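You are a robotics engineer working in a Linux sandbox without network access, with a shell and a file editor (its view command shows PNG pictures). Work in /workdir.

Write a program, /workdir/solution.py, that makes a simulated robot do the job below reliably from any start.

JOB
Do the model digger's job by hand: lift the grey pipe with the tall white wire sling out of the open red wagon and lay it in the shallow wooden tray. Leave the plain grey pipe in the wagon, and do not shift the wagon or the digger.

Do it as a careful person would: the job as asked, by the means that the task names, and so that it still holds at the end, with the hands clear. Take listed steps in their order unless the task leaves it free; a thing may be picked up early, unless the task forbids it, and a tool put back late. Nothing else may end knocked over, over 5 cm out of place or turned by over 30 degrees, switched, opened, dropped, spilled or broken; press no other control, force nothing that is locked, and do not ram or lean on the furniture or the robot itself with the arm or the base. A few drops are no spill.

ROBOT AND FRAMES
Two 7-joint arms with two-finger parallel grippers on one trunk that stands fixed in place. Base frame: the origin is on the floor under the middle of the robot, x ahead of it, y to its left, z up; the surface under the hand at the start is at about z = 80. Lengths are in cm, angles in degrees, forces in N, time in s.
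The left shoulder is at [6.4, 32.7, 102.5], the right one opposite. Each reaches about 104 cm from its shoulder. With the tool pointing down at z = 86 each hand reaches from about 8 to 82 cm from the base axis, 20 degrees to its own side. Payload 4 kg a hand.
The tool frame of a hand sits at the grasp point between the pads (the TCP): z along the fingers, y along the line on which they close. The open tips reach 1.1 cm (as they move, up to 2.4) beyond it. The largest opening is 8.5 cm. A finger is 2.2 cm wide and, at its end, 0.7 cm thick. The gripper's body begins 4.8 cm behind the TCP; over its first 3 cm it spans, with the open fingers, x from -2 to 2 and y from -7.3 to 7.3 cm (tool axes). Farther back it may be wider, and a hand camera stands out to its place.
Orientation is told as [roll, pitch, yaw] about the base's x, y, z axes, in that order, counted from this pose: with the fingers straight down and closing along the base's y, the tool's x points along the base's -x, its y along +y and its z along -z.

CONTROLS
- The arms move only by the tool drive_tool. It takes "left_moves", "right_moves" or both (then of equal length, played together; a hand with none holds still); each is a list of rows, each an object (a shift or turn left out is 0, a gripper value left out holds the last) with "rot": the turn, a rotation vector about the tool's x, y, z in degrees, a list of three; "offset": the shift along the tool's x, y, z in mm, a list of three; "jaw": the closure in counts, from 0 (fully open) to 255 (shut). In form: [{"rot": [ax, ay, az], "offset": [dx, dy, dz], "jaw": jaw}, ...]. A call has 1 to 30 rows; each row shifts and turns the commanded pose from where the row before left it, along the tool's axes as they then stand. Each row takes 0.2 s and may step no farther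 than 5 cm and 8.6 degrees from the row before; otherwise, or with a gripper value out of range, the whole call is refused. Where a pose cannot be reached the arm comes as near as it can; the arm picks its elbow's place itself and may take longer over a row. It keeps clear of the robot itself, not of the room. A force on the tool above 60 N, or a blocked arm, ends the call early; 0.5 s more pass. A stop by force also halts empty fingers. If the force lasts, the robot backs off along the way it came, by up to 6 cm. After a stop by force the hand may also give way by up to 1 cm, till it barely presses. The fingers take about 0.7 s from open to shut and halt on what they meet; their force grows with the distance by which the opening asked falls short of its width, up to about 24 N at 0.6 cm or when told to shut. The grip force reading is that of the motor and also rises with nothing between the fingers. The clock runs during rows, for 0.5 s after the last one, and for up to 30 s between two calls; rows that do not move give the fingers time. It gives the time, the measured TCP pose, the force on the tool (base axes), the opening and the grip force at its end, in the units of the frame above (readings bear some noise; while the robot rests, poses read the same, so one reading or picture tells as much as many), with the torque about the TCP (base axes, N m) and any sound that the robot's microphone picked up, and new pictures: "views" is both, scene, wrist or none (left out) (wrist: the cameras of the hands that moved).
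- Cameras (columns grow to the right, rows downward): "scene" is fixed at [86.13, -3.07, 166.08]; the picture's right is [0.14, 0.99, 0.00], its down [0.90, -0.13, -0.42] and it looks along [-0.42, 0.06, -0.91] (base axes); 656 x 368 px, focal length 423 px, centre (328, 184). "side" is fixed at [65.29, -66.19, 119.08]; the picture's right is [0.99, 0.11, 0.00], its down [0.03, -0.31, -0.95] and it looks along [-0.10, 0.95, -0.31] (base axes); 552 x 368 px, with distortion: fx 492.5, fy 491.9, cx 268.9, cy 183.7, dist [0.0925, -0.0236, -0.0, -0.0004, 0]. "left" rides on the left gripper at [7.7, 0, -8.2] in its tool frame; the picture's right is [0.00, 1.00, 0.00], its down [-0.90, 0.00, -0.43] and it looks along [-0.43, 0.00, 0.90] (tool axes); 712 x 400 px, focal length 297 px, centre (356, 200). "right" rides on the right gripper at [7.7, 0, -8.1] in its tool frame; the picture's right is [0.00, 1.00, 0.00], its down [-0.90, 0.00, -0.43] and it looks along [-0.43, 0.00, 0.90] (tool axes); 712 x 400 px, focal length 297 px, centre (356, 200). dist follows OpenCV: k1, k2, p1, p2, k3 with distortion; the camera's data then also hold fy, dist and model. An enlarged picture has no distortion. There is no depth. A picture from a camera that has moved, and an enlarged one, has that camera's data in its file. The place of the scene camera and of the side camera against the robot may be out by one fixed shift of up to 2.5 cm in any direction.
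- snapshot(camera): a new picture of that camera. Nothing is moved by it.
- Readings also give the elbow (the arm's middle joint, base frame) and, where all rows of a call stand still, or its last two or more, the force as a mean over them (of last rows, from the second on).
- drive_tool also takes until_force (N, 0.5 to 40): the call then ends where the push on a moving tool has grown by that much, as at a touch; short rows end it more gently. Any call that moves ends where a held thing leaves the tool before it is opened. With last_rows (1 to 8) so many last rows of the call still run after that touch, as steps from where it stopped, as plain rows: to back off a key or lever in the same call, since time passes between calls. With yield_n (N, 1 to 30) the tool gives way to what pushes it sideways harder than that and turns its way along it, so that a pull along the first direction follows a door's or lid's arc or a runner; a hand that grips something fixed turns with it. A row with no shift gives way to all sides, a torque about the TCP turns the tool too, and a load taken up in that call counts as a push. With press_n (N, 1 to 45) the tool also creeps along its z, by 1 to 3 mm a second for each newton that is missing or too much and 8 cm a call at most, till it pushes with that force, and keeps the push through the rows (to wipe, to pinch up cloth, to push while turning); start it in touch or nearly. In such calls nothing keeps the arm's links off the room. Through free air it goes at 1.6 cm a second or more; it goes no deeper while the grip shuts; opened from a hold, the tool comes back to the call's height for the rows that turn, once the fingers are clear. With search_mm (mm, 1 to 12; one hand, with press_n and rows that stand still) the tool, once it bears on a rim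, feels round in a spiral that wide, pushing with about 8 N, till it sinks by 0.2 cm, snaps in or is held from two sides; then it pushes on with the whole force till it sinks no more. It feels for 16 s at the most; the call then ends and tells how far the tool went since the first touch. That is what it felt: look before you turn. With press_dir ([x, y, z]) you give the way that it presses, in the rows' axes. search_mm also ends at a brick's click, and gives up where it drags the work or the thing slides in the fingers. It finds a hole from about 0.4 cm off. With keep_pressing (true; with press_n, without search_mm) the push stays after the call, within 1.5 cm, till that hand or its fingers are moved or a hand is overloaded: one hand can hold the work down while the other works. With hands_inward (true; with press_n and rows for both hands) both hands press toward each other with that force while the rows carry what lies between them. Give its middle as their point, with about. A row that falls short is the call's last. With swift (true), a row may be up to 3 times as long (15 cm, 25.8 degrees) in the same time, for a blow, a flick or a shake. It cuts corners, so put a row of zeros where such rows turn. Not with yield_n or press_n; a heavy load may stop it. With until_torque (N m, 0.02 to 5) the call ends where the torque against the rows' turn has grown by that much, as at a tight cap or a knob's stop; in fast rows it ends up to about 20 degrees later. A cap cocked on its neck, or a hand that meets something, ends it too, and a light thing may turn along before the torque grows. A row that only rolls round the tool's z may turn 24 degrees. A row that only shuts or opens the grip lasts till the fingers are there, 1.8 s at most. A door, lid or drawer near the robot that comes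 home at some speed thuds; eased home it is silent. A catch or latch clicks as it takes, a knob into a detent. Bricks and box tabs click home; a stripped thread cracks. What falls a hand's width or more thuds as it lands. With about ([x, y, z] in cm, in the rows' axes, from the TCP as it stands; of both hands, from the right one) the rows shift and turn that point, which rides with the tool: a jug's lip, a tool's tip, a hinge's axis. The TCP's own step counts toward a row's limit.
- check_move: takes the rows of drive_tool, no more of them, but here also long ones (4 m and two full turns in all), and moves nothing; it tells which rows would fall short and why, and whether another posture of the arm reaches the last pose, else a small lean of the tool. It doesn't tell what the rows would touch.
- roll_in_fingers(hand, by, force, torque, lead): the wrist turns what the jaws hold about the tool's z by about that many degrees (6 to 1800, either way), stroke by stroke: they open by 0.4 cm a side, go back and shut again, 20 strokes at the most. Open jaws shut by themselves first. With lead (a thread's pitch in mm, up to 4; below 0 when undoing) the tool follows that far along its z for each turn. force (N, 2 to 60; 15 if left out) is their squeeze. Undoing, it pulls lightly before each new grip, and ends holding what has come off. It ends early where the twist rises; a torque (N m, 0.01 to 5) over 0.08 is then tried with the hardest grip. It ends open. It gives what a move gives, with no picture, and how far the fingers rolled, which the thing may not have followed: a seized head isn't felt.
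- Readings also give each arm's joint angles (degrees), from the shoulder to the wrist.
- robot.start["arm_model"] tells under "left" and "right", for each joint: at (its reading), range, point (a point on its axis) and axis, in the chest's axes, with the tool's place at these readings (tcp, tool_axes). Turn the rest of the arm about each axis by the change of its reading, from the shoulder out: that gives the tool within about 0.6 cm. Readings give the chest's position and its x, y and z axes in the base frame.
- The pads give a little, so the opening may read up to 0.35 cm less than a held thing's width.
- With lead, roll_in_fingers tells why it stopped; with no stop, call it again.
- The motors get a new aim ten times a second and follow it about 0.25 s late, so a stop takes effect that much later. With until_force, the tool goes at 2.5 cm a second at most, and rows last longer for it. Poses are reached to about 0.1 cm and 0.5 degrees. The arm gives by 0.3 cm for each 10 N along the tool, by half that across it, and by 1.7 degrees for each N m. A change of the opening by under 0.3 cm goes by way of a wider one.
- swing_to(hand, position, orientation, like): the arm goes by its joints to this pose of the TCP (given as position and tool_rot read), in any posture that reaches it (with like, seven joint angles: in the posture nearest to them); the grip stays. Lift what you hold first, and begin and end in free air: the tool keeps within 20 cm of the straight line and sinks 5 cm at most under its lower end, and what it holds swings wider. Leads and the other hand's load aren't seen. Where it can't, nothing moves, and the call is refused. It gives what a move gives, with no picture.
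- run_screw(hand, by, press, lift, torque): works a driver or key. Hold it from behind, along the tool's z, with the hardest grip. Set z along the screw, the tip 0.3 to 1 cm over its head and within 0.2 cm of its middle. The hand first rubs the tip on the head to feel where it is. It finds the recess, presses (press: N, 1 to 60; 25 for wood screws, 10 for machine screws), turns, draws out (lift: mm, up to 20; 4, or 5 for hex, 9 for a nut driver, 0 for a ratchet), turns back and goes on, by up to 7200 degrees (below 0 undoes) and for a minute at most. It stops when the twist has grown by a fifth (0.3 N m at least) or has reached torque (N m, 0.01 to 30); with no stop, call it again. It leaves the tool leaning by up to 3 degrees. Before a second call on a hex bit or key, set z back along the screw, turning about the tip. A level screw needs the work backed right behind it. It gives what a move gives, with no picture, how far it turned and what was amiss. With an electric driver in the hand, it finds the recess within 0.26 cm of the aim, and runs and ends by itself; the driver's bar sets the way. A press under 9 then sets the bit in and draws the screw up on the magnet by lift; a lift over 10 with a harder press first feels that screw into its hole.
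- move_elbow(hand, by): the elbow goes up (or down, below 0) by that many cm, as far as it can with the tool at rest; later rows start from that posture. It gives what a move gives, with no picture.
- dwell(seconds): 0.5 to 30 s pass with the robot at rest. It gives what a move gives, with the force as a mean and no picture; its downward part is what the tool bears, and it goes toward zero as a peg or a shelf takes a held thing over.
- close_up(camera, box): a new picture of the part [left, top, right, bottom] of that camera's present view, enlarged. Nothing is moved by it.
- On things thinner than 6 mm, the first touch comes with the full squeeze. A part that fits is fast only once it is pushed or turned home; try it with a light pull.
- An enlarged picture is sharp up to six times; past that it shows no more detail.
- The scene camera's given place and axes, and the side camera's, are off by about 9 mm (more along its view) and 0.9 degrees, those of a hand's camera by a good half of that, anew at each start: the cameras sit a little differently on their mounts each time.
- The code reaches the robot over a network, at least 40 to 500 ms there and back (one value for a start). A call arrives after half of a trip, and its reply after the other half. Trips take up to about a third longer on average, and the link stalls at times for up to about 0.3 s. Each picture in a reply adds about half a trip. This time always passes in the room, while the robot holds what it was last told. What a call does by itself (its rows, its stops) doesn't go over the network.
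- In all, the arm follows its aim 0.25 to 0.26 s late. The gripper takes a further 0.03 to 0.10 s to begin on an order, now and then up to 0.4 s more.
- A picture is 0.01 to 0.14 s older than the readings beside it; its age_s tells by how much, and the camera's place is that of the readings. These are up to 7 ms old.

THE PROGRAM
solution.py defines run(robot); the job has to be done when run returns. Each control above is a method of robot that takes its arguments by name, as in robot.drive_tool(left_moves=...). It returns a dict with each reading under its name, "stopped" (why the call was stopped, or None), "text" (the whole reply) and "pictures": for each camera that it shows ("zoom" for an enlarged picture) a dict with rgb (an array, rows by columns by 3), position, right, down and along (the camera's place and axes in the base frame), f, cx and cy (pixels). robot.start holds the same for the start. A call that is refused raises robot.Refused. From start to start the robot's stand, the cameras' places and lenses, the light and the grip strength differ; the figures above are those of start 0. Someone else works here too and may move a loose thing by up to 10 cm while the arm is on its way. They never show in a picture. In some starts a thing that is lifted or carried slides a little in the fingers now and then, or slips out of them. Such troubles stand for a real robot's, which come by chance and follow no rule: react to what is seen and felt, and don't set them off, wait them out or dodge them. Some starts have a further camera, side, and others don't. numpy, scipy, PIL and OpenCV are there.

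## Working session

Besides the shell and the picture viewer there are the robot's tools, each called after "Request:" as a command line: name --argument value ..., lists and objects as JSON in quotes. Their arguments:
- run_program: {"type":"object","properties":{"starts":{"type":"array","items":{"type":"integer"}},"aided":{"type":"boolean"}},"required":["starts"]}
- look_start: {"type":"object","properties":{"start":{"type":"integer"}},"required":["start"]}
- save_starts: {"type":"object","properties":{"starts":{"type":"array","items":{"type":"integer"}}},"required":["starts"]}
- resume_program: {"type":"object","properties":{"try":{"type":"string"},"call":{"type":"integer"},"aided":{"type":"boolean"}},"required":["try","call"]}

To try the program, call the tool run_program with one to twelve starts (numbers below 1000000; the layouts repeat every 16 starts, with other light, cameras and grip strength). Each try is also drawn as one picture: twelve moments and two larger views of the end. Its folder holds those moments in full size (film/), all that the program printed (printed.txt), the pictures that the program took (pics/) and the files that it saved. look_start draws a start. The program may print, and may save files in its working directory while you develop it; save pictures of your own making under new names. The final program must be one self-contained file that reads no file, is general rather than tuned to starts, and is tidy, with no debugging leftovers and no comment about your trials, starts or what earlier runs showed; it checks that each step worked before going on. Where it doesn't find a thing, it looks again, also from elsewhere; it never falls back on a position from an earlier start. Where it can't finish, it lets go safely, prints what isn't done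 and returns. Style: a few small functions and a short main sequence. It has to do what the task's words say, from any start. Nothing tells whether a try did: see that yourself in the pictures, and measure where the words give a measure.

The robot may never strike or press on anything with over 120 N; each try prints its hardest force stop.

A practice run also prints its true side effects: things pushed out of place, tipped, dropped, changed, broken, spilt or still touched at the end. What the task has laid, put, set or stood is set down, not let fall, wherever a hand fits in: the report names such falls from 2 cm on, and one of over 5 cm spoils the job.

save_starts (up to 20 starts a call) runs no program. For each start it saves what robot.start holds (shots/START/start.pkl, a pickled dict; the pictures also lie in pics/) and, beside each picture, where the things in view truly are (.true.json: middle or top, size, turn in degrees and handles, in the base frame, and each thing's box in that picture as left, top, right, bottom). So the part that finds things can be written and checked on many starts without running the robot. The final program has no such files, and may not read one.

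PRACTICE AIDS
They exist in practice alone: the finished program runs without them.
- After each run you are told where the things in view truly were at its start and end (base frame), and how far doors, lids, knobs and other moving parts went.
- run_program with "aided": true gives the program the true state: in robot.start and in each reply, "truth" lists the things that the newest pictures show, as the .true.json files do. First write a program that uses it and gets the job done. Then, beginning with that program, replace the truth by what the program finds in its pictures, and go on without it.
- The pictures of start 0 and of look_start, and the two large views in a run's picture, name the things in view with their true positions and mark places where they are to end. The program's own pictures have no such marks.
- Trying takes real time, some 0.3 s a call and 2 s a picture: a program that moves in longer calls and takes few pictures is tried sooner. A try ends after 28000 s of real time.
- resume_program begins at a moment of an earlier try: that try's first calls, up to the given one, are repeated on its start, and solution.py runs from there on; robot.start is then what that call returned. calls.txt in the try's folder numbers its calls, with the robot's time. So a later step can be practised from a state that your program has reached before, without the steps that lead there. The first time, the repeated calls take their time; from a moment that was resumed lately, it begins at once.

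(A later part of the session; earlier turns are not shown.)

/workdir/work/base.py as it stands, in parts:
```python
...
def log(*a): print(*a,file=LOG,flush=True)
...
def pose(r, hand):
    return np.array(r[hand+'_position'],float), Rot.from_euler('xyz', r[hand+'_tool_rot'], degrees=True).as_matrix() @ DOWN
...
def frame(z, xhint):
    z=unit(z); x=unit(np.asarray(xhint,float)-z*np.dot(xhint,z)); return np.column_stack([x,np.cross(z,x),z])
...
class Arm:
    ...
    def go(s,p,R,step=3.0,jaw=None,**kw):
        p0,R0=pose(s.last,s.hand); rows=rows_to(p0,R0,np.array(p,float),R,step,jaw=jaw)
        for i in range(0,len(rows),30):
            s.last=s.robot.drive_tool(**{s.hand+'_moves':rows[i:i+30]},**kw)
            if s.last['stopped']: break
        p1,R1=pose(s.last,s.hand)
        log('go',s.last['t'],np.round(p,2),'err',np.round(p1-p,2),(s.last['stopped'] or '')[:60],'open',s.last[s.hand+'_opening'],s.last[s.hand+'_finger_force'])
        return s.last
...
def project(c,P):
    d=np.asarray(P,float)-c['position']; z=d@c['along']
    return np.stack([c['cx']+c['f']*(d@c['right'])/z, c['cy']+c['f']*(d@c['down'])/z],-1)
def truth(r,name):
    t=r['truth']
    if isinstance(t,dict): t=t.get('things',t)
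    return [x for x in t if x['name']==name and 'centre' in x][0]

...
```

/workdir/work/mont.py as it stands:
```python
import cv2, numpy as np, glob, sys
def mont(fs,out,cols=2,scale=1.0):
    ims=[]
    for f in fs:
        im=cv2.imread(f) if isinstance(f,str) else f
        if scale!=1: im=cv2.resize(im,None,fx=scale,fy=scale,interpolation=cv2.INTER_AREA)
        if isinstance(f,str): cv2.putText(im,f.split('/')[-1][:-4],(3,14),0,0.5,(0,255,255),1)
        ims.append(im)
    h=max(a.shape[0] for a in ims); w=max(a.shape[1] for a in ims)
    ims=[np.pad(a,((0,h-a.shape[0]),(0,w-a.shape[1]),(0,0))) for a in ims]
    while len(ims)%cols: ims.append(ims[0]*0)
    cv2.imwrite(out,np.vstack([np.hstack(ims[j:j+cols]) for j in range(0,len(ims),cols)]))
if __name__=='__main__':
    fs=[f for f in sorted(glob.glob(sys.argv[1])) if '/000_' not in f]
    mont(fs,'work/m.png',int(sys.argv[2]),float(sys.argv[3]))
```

View /workdir/work/m.png

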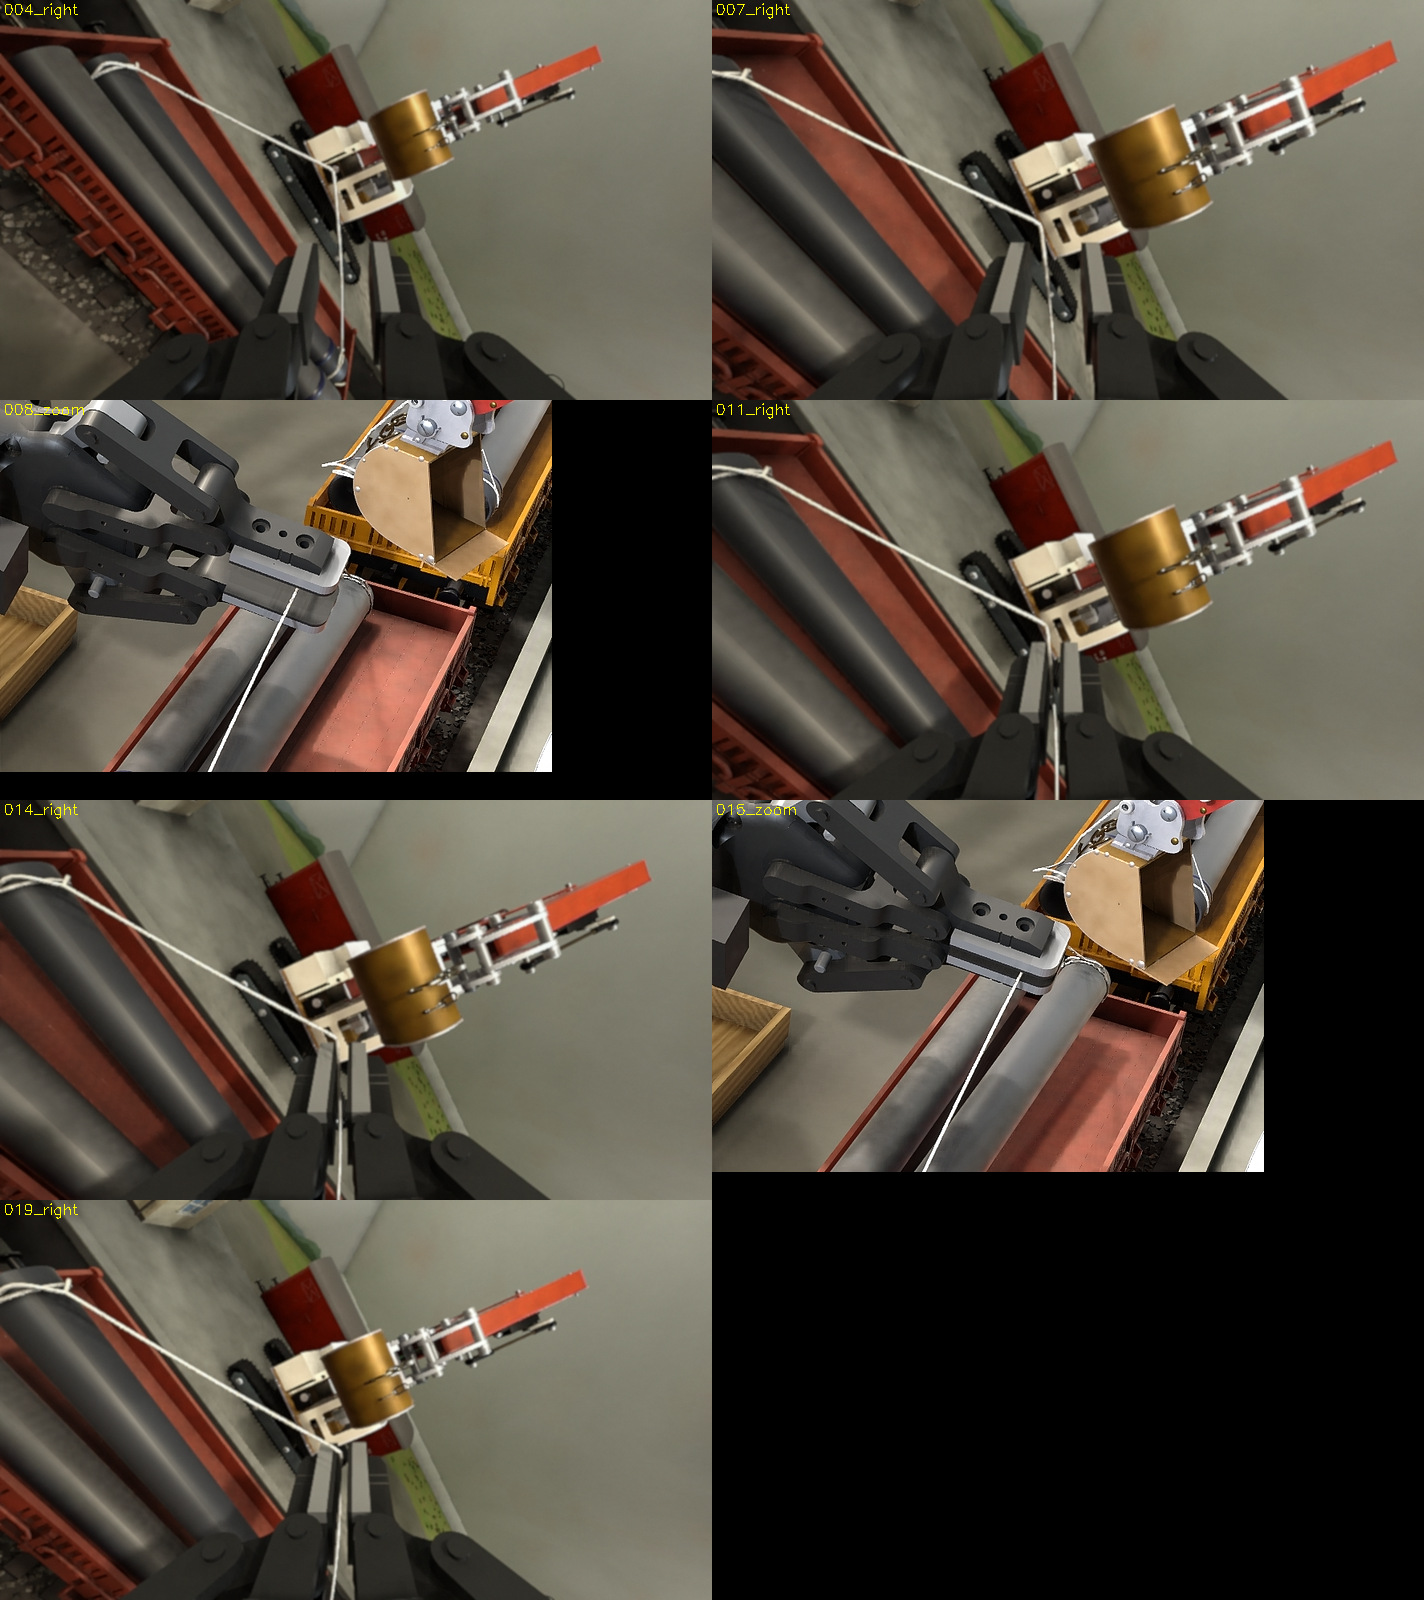

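```bash
cd /workdir && python -c "import mujoco" 2>&1 | tail -1; cat shots/0/pics/*side*.true.json | head -c 1500; cat > work/exp6.py <<'EOF'

def show(robot,a,tag,cam='right'):
    r=robot.snapshot(camera=cam)
    out=[]; p,R=pose(a.last,a.hand)
    for n in ['pipe with the wire sling','grey pipe']:
        try:
            t=truth(r,n); out.append((np.round(np.array(t['centre'])-p,1).tolist() if 'sling' in n else t['centre'],t['yaw'],t['tilt']))
        except IndexError: pass
    log('   ',tag,out); return r
def hookframe(e,roll,pitch):
    up=np.array([0,0,1.]); f=np.cross(e,up)
    R=frame(f,np.cos(np.radians(roll))*e+np.sin(np.radians(roll))*up)
    return Rot.from_rotvec(e*np.radians(pitch)).as_matrix()@R
def leg(t,along=1.9):
    c=np.array(t['centre']); ya=np.radians(t['yaw']+180); e=np.array([np.cos(ya),np.sin(ya),0]); up=np.array([0,0,1.])
    sl=np.radians(26.8); d=np.cos(sl)*e+np.sin(sl)*up
    apex=np.array([c[0],c[1],t['foot_top_z'][1]-0.05])+1.8*e
    return apex-along*d, e
def run(robot):
    t=truth(robot.start,'pipe with the wire sling'); c=np.array(t['centre'])
    T=np.array(truth(robot.start,'pipe tray')['centre'])
    a=Arm(robot,'right'); side='side' in robot.start['pictures']
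    def zoom(P,w=14):
        if side:
            cam=robot.start['pictures']['side']; u=project(cam,P); s=w*cam['f']/np.dot(P-cam['position'],cam['along'])/2
            if 0<u[0]<552 and 0<u[1]<368: robot.close_up(camera='side',box=[max(0,u[0]-1.5*s),max(0,u[1]-s),min(552,u[0]+1.5*s),min(368,u[1]+s)])
    w,e=leg(t); R=hookframe(e,25,0); z=R[:,2]; up=R[:,1]*np.sign(R[2,1]); g=w-1.0*z
    a.go(g-16*z+[0,0,6],R,jaw=195); a.go(g-5*z+0.3*up,R)
    a.go(g+0.3*up,R,step=1.0); a.go(g+0.3*up,R,step=1.0)
    log(a.last['right_joint angles'])
    show(robot,a,'at'); zoom(g+[-2,0,-1],20)
    g=g+0.3*up
    a.last=robot.drive_tool(right_moves=[{'jaw':j} for j in (204,213,222,232,244)]); log('shut',a.last['right_opening'],a.last['right_finger_force'])
    show(robot,a,'shut')
    a.go(g+[0.2,0,0.5],R,step=0.3); show(robot,a,'up0')
    a.go(g+[0.15,0,1.6],R,step=0.4); show(robot,a,'up1')
    a.go(g+[-0.3,0,2.7],R,step=0.4); show(robot,a,'up2'); zoom(g+[2,0,1])
    a.go(g+[-2,0,4],R,step=0.6); show(robot,a,'lifted')
    sh=T-c-[1.5,0,0]; sh[2]=0
    for k in (0.3,0.55,0.8,1.0):
        a.go(g+k*sh+[0,0,4],R,step=1.5); show(robot,a,'over')
    a.go(g+sh+[0,0,-2.5],R,step=1.0); show(robot,a,'near')
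    R2=hookframe(e,25,5); w2=g+1.0*z; z=R2[:,2]; g=w2-1.0*z; R=R2
    a.go(g+sh+[0,0,-4.1],R,step=0.5)
    log(a.last['right_joint angles'])
    show(robot,a,'low'); zoom(g+sh+[-4,0,-4],24)
    a.last=robot.drive_tool(right_moves=[{'jaw':j} for j in (231,222,213,204,195)])
    a.go(g+sh+[0,0,-4.75]-0.25*up,R,step=0.2)
    show(robot,a,'down'); log(a.last['right_ft_force']); zoom(g+sh+[-4,0,-4],24)
    p,_=pose(a.last,'right'); a.go(p-4*z,R,step=0.7)
    show(robot,a,'end')
    a.go(p-8*z+[0,0,6],R)
EOF
cat work/base.py work/exp6.py > solution.py
```

```text
{"time_s": 0.0, "things": [{"name": "pipe with the wire sling", "centre": [78.9, 7.7, 89.2], "size": [21.5, 2.3, 8.1], "yaw": -90.0, "tilt": 0, "foot_top_z": [85.1, 93.2], "box": [394, 185, 431, 267]}, {"name": "pipe tray", "top": [61.0, 5.0, 80.3], "size": [23.8, 11.2], "yaw": -90.0}, {"name": "pipe tray", "centre": [61.0, 5.0, 81.0], "size": [25.0, 12.4, 2.0], "yaw": -90.0, "tilt": 0, "foot_top_z": [80.0, 82.0], "box": [245, 224, 336, 311]}]}
```

Request:
run_program --starts '[7]' --aided true

```text
start 7: the program ran to its end; ended at 47 s after 37 calls; force stops 0; side effects: none; picture: runs/010_start7/film.png
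truly, at the start (base frame, cm): pipe with the wire sling middle [83.9, 2.7, 89.2], turned -90.0 degrees; pipe tray top [66.0, 0.0, 80.3], turned -90.0 degrees; pipe tray middle [66.0, 0.0, 81.0], turned -90.0 degrees; tied bundle of pipes middle [82.7, 33.3, 87.2], turned -90.0 degrees; yellow wagon middle [84.4, 32.8, 84.0], turned -90.0 degrees; yellow wagon coupling loop middle [84.4, 18.1, 83.3], turned to -0.0 degrees (shut 0.0, open 50.0); yellow wagon second wheelset middle [84.4, 26.5, 82.3], turned to -0.0 degrees (shut 0.0, open 360.0); yellow wagon first wheelset middle [84.4, 21.2, 82.3], turned to -0.0 degrees (shut 0.0, open 360.0); lifting hook middle [85.8, 4.3, 98.3], turned to -0.0 degrees (shut 0.0, open 70.0); pipe with the small wire loop middle [86.3, 34.5, 87.1], turned -90.0 degrees; grey pipe middle [81.5, 2.9, 86.3], turned -90.0 degrees; red wagon fourth wheelset middle [84.4, 13.8, 82.3], turned to 0.0 degrees (shut 0.0, open 360.0); red wagon coupling loop middle [84.4, -12.2, 83.3], turned to -0.0 degrees (shut 0.0, open 50.0); bucket link middle [87.0, 4.0, 101.2], turned to 0.0 degrees (shut 0.0, open 80.0); brown digger bucket middle [88.1, 3.7, 96.9], turned -117.0 degrees; digger coupler middle [87.7, 3.9, 99.6], turned to -0.0 degrees (shut 0.0, open 22.0)
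truly, at the end (base frame, cm): pipe with the wire sling middle [64.6, -0.8, 84.4], turned -91.0 degrees; pipe tray top [66.0, 0.0, 80.3], turned -90.0 degrees; pipe tray middle [66.0, 0.0, 81.0], turned -90.0 degrees; grey pipe middle [81.5, 2.9, 86.3], turned -90.0 degrees; red wagon middle [84.4, 2.5, 84.0], turned -90.0 degrees; lifting hook middle [85.8, 4.3, 98.3], turned to -0.0 degrees (shut 0.0, open 70.0); red wagon second wheelset middle [84.4, -3.8, 82.3], turned to 0.0 degrees (shut 0.0, open 360.0); brown digger bucket middle [88.1, 3.7, 96.9], turned -117.0 degrees; red wagon third wheelset middle [84.4, 8.6, 82.3], turned to 0.0 degrees (shut 0.0, open 360.0); bucket link middle [87.0, 4.0, 101.2], turned to 0.0 degrees (shut 0.0, open 80.0); red wagon first wheelset middle [84.4, -9.1, 82.3], turned to 0.0 degrees (shut 0.0, open 360.0); digger coupler middle [87.7, 3.9, 99.6], turned to -0.0 degrees (shut 0.0, open 22.0); red wagon coupling loop middle [84.4, -12.2, 83.3], turned to -0.0 degrees (shut 0.0, open 50.0); bucket rocker middle [88.2, 3.7, 101.9], turned to -0.0 degrees (shut 0.0, open 80.0); red wagon fourth wheelset middle [84.4, 13.8, 82.3], turned to 0.0 degrees (shut 0.0, open 360.0); yellow wagon coupling loop middle [84.4, 18.1, 83.3], turned to -0.0 degrees (shut 0.0, open 50.0)
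truly, parts that move: yellow wagon coupling loop turns from 0 (shut) to 50 (open) degrees: -0 at the start, -0 to -0 on the way, -0 at the end; yellow wagon second wheelset turns from 0 (shut) to 360 (open) degrees: -0 at the start, -0 to -0 on the way, -0 at the end; yellow wagon first wheelset turns from 0 (shut) to 360 (open) degrees: -0 at the start, -0 to -0 on the way, -0 at the end; lifting hook turns from 0 (shut) to 70 (open) degrees: -0 at the start, -0 to -0 on the way, -0 at the end; red wagon fourth wheelset turns from 0 (shut) to 360 (open) degrees: 0 at the start, 0 to 0 on the way, 0 at the end; red wagon coupling loop turns from 0 (shut) to 50 (open) degrees: -0 at the start, -0 to -0 on the way, -0 at the end; bucket link turns from 0 (shut) to 80 (open) degrees: 0 at the start, 0 to 0 on the way, 0 at the end; digger coupler turns from 0 (shut) to 22 (open) degrees: -0 at the start, -0 to -0 on the way, -0 at the end
```

```bash
cd /workdir && cat runs/010_start7/log.txt; python work/mont.py 'runs/010_start7/pics/*zoom.png' 2 1.0
```

```text
go 4.9 [66.9   2.8  98.29] err [-0.04 -0.03  0.08]  open 2.0 0.2
go 6.8 [77.9   2.68 92.57] err [ 0.09 -0.05 -0.11]  open 2.0 0.0
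go 8.7 [82.9   2.68 92.57] err [-0.08  0.08 -0.06]  open 2.0 0.1
go 9.8 [82.9   2.68 92.57] err [0.01 0.06 0.04]  open 2.0 0.1
[34.9, 69.1, -5.4, 74.0, -41.4, -64.0, 92.7]
    at [([1.0, -0.0, -3.4], -90.0, 0), ([81.5, 2.9, 86.3], -90.0, 0)]
shut 0.41 0.1
    shut [([1.1, 0.1, -3.2], -91.0, 2), ([81.5, 2.9, 86.3], -90.0, 0)]
go 15.3 [83.1   2.68 93.07] err [-0.    0.1  -0.01]  open 0.41 0.2
    up0 [([1.1, 0.0, -3.3], -92.0, 3), ([81.5, 2.9, 86.3], -90.0, 0)]
go 17.4 [83.05  2.68 94.17] err [ 0.04 -0.03  0.03]  open 0.41 0.4
    up1 [([1.1, 0.1, -3.2], -92.0, 3), ([81.5, 2.9, 86.3], -90.0, 0)]
go 19.5 [82.6   2.68 95.27] err [-0.01  0.03 -0.03]  open 0.41 0.2
    up2 [([1.1, -0.0, -3.2], -91.0, 2), ([81.5, 2.9, 86.3], -90.0, 0)]
go 22.4 [80.9   2.68 96.57] err [ 0.03 -0.08  0.  ]  open 0.41 0.0
    lifted [([1.1, 0.0, -3.3], -91.0, 1), ([81.5, 2.9, 86.3], -90.0, 0)]
go 24.5 [77.08  1.87 96.57] err [0.   0.05 0.08]  open 0.41 0.7
    over [([1.1, -0.1, -3.5], -91.0, 2), ([81.5, 2.9, 86.3], -90.0, 0)]
go 27.0 [72.23  1.19 96.57] err [ 0.03  0.02 -0.04]  open 0.41 0.4
    over [([1.0, -0.5, -3.5], -89.0, 2), ([81.5, 2.9, 86.3], -90.0, 0)]
go 29.5 [67.38  0.52 96.57] err [-0.07 -0.04 -0.04]  open 0.41 0.4
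    over [([1.0, -0.8, -3.7], -88.0, 3), ([81.5, 2.9, 86.3], -90.0, 0)]
go 31.6 [ 6.350e+01 -2.000e-02  9.657e+01] err [ 0.04  0.   -0.03]  open 0.41 0.3
    over [([1.1, -0.8, -3.6], -88.0, 5), ([81.5, 2.9, 86.3], -90.0, 0)]
go 34.5 [ 6.350e+01 -2.000e-02  9.007e+01] err [-0.05  0.05 -0.08]  open 0.41 0.2
    near [([1.0, -0.7, -3.7], -89.0, 5), ([81.5, 2.9, 86.3], -90.0, 0)]
go 36.6 [ 6.350e+01 -2.000e-02  8.855e+01] err [ 0.06 -0.03  0.03]  open 0.41 0.2
[43.2, 62.8, -11.2, 107.8, -49.0, -85.9, 79.1]
    low [([0.9, -0.8, -3.8], -91.0, 3), ([81.5, 2.9, 86.3], -90.0, 0)]
go 41.8 [6.350e+01 8.000e-02 8.768e+01] err [0.01 0.01 0.06]  open 2.02 0.0
    down [([1.1, -0.9, -3.3], -91.0, 0), ([81.5, 2.9, 86.3], -90.0, 0)]
[0.0, -0.7, 0.4]
go 45.1 [59.53  0.09 88.09] err [-0.03 -0.05  0.03]  open 2.02 0.0
    end [([5.1, -0.8, -3.7], -91.0, 0), ([81.5, 2.9, 86.3], -90.0, 0)]
go 47.2 [5.554e+01 9.000e-02 9.444e+01] err [-0.07  0.02 -0.06]  open 2.02 0.1
```

View /workdir/work/m.png

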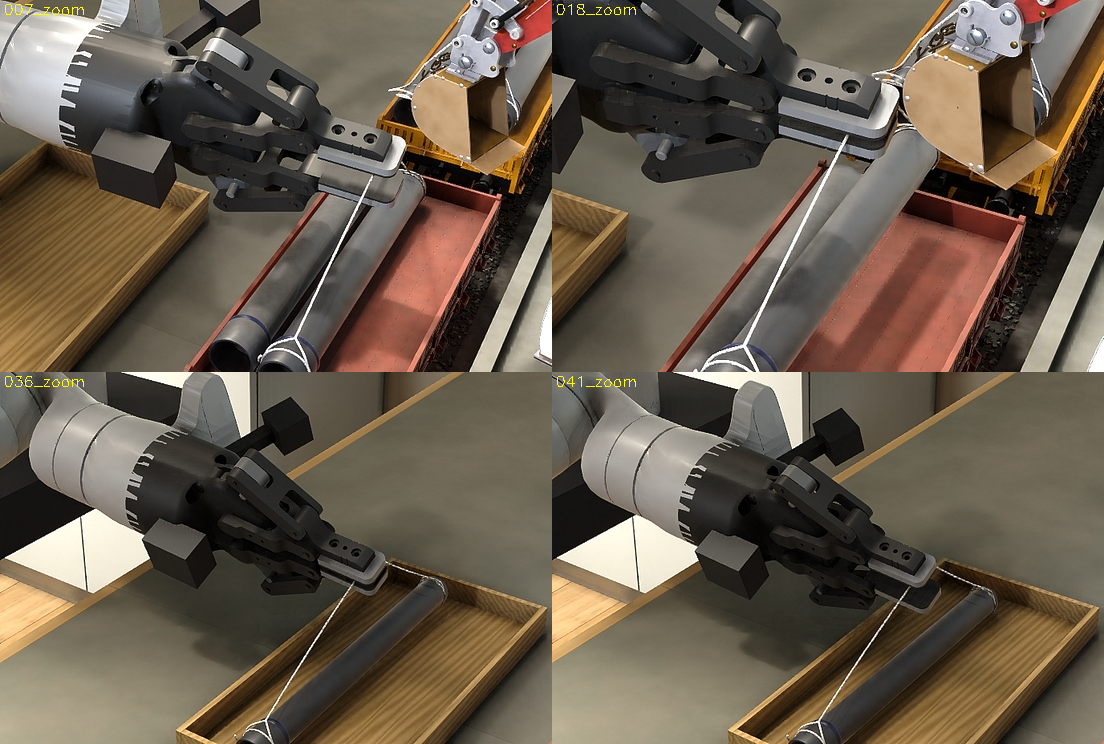

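```bash
cd /workdir
python - <<'EOF'
s=open('work/exp6.py').read()
s=s.replace("side='side' in robot.start['pictures']","side=False")
s=s.replace("a.go(g-5*z+0.3*up,R)\n","a.go(g-5*z+0.3*up,R)\n    r=show(robot,a,'pre'); t=truth(r,'pipe with the wire sling'); log('moved',np.array(t['centre'])-c); c=np.array(t['centre']); w,e=leg(t); g=w-1.0*z\n")
s=s.replace("; show(robot,a,'up0')","").replace("; show(robot,a,'up1')","").replace("    show(robot,a,'shut')\n","").replace("show(robot,a,'at'); ","")
s=s.replace("    sh=T-c-","    T2=np.array(truth(robot.snapshot(camera='scene'),'pipe tray')['centre']); log('traymoved',T2-T); T=T2\n    sh=T-c-")
s=s.replace("(0.3,0.55,0.8,1.0)","(0.5,1.0)")
open('work/exp7.py','w').write(s)
EOF
cat work/base.py work/exp7.py > solution.py
```

```text
(no output)
```

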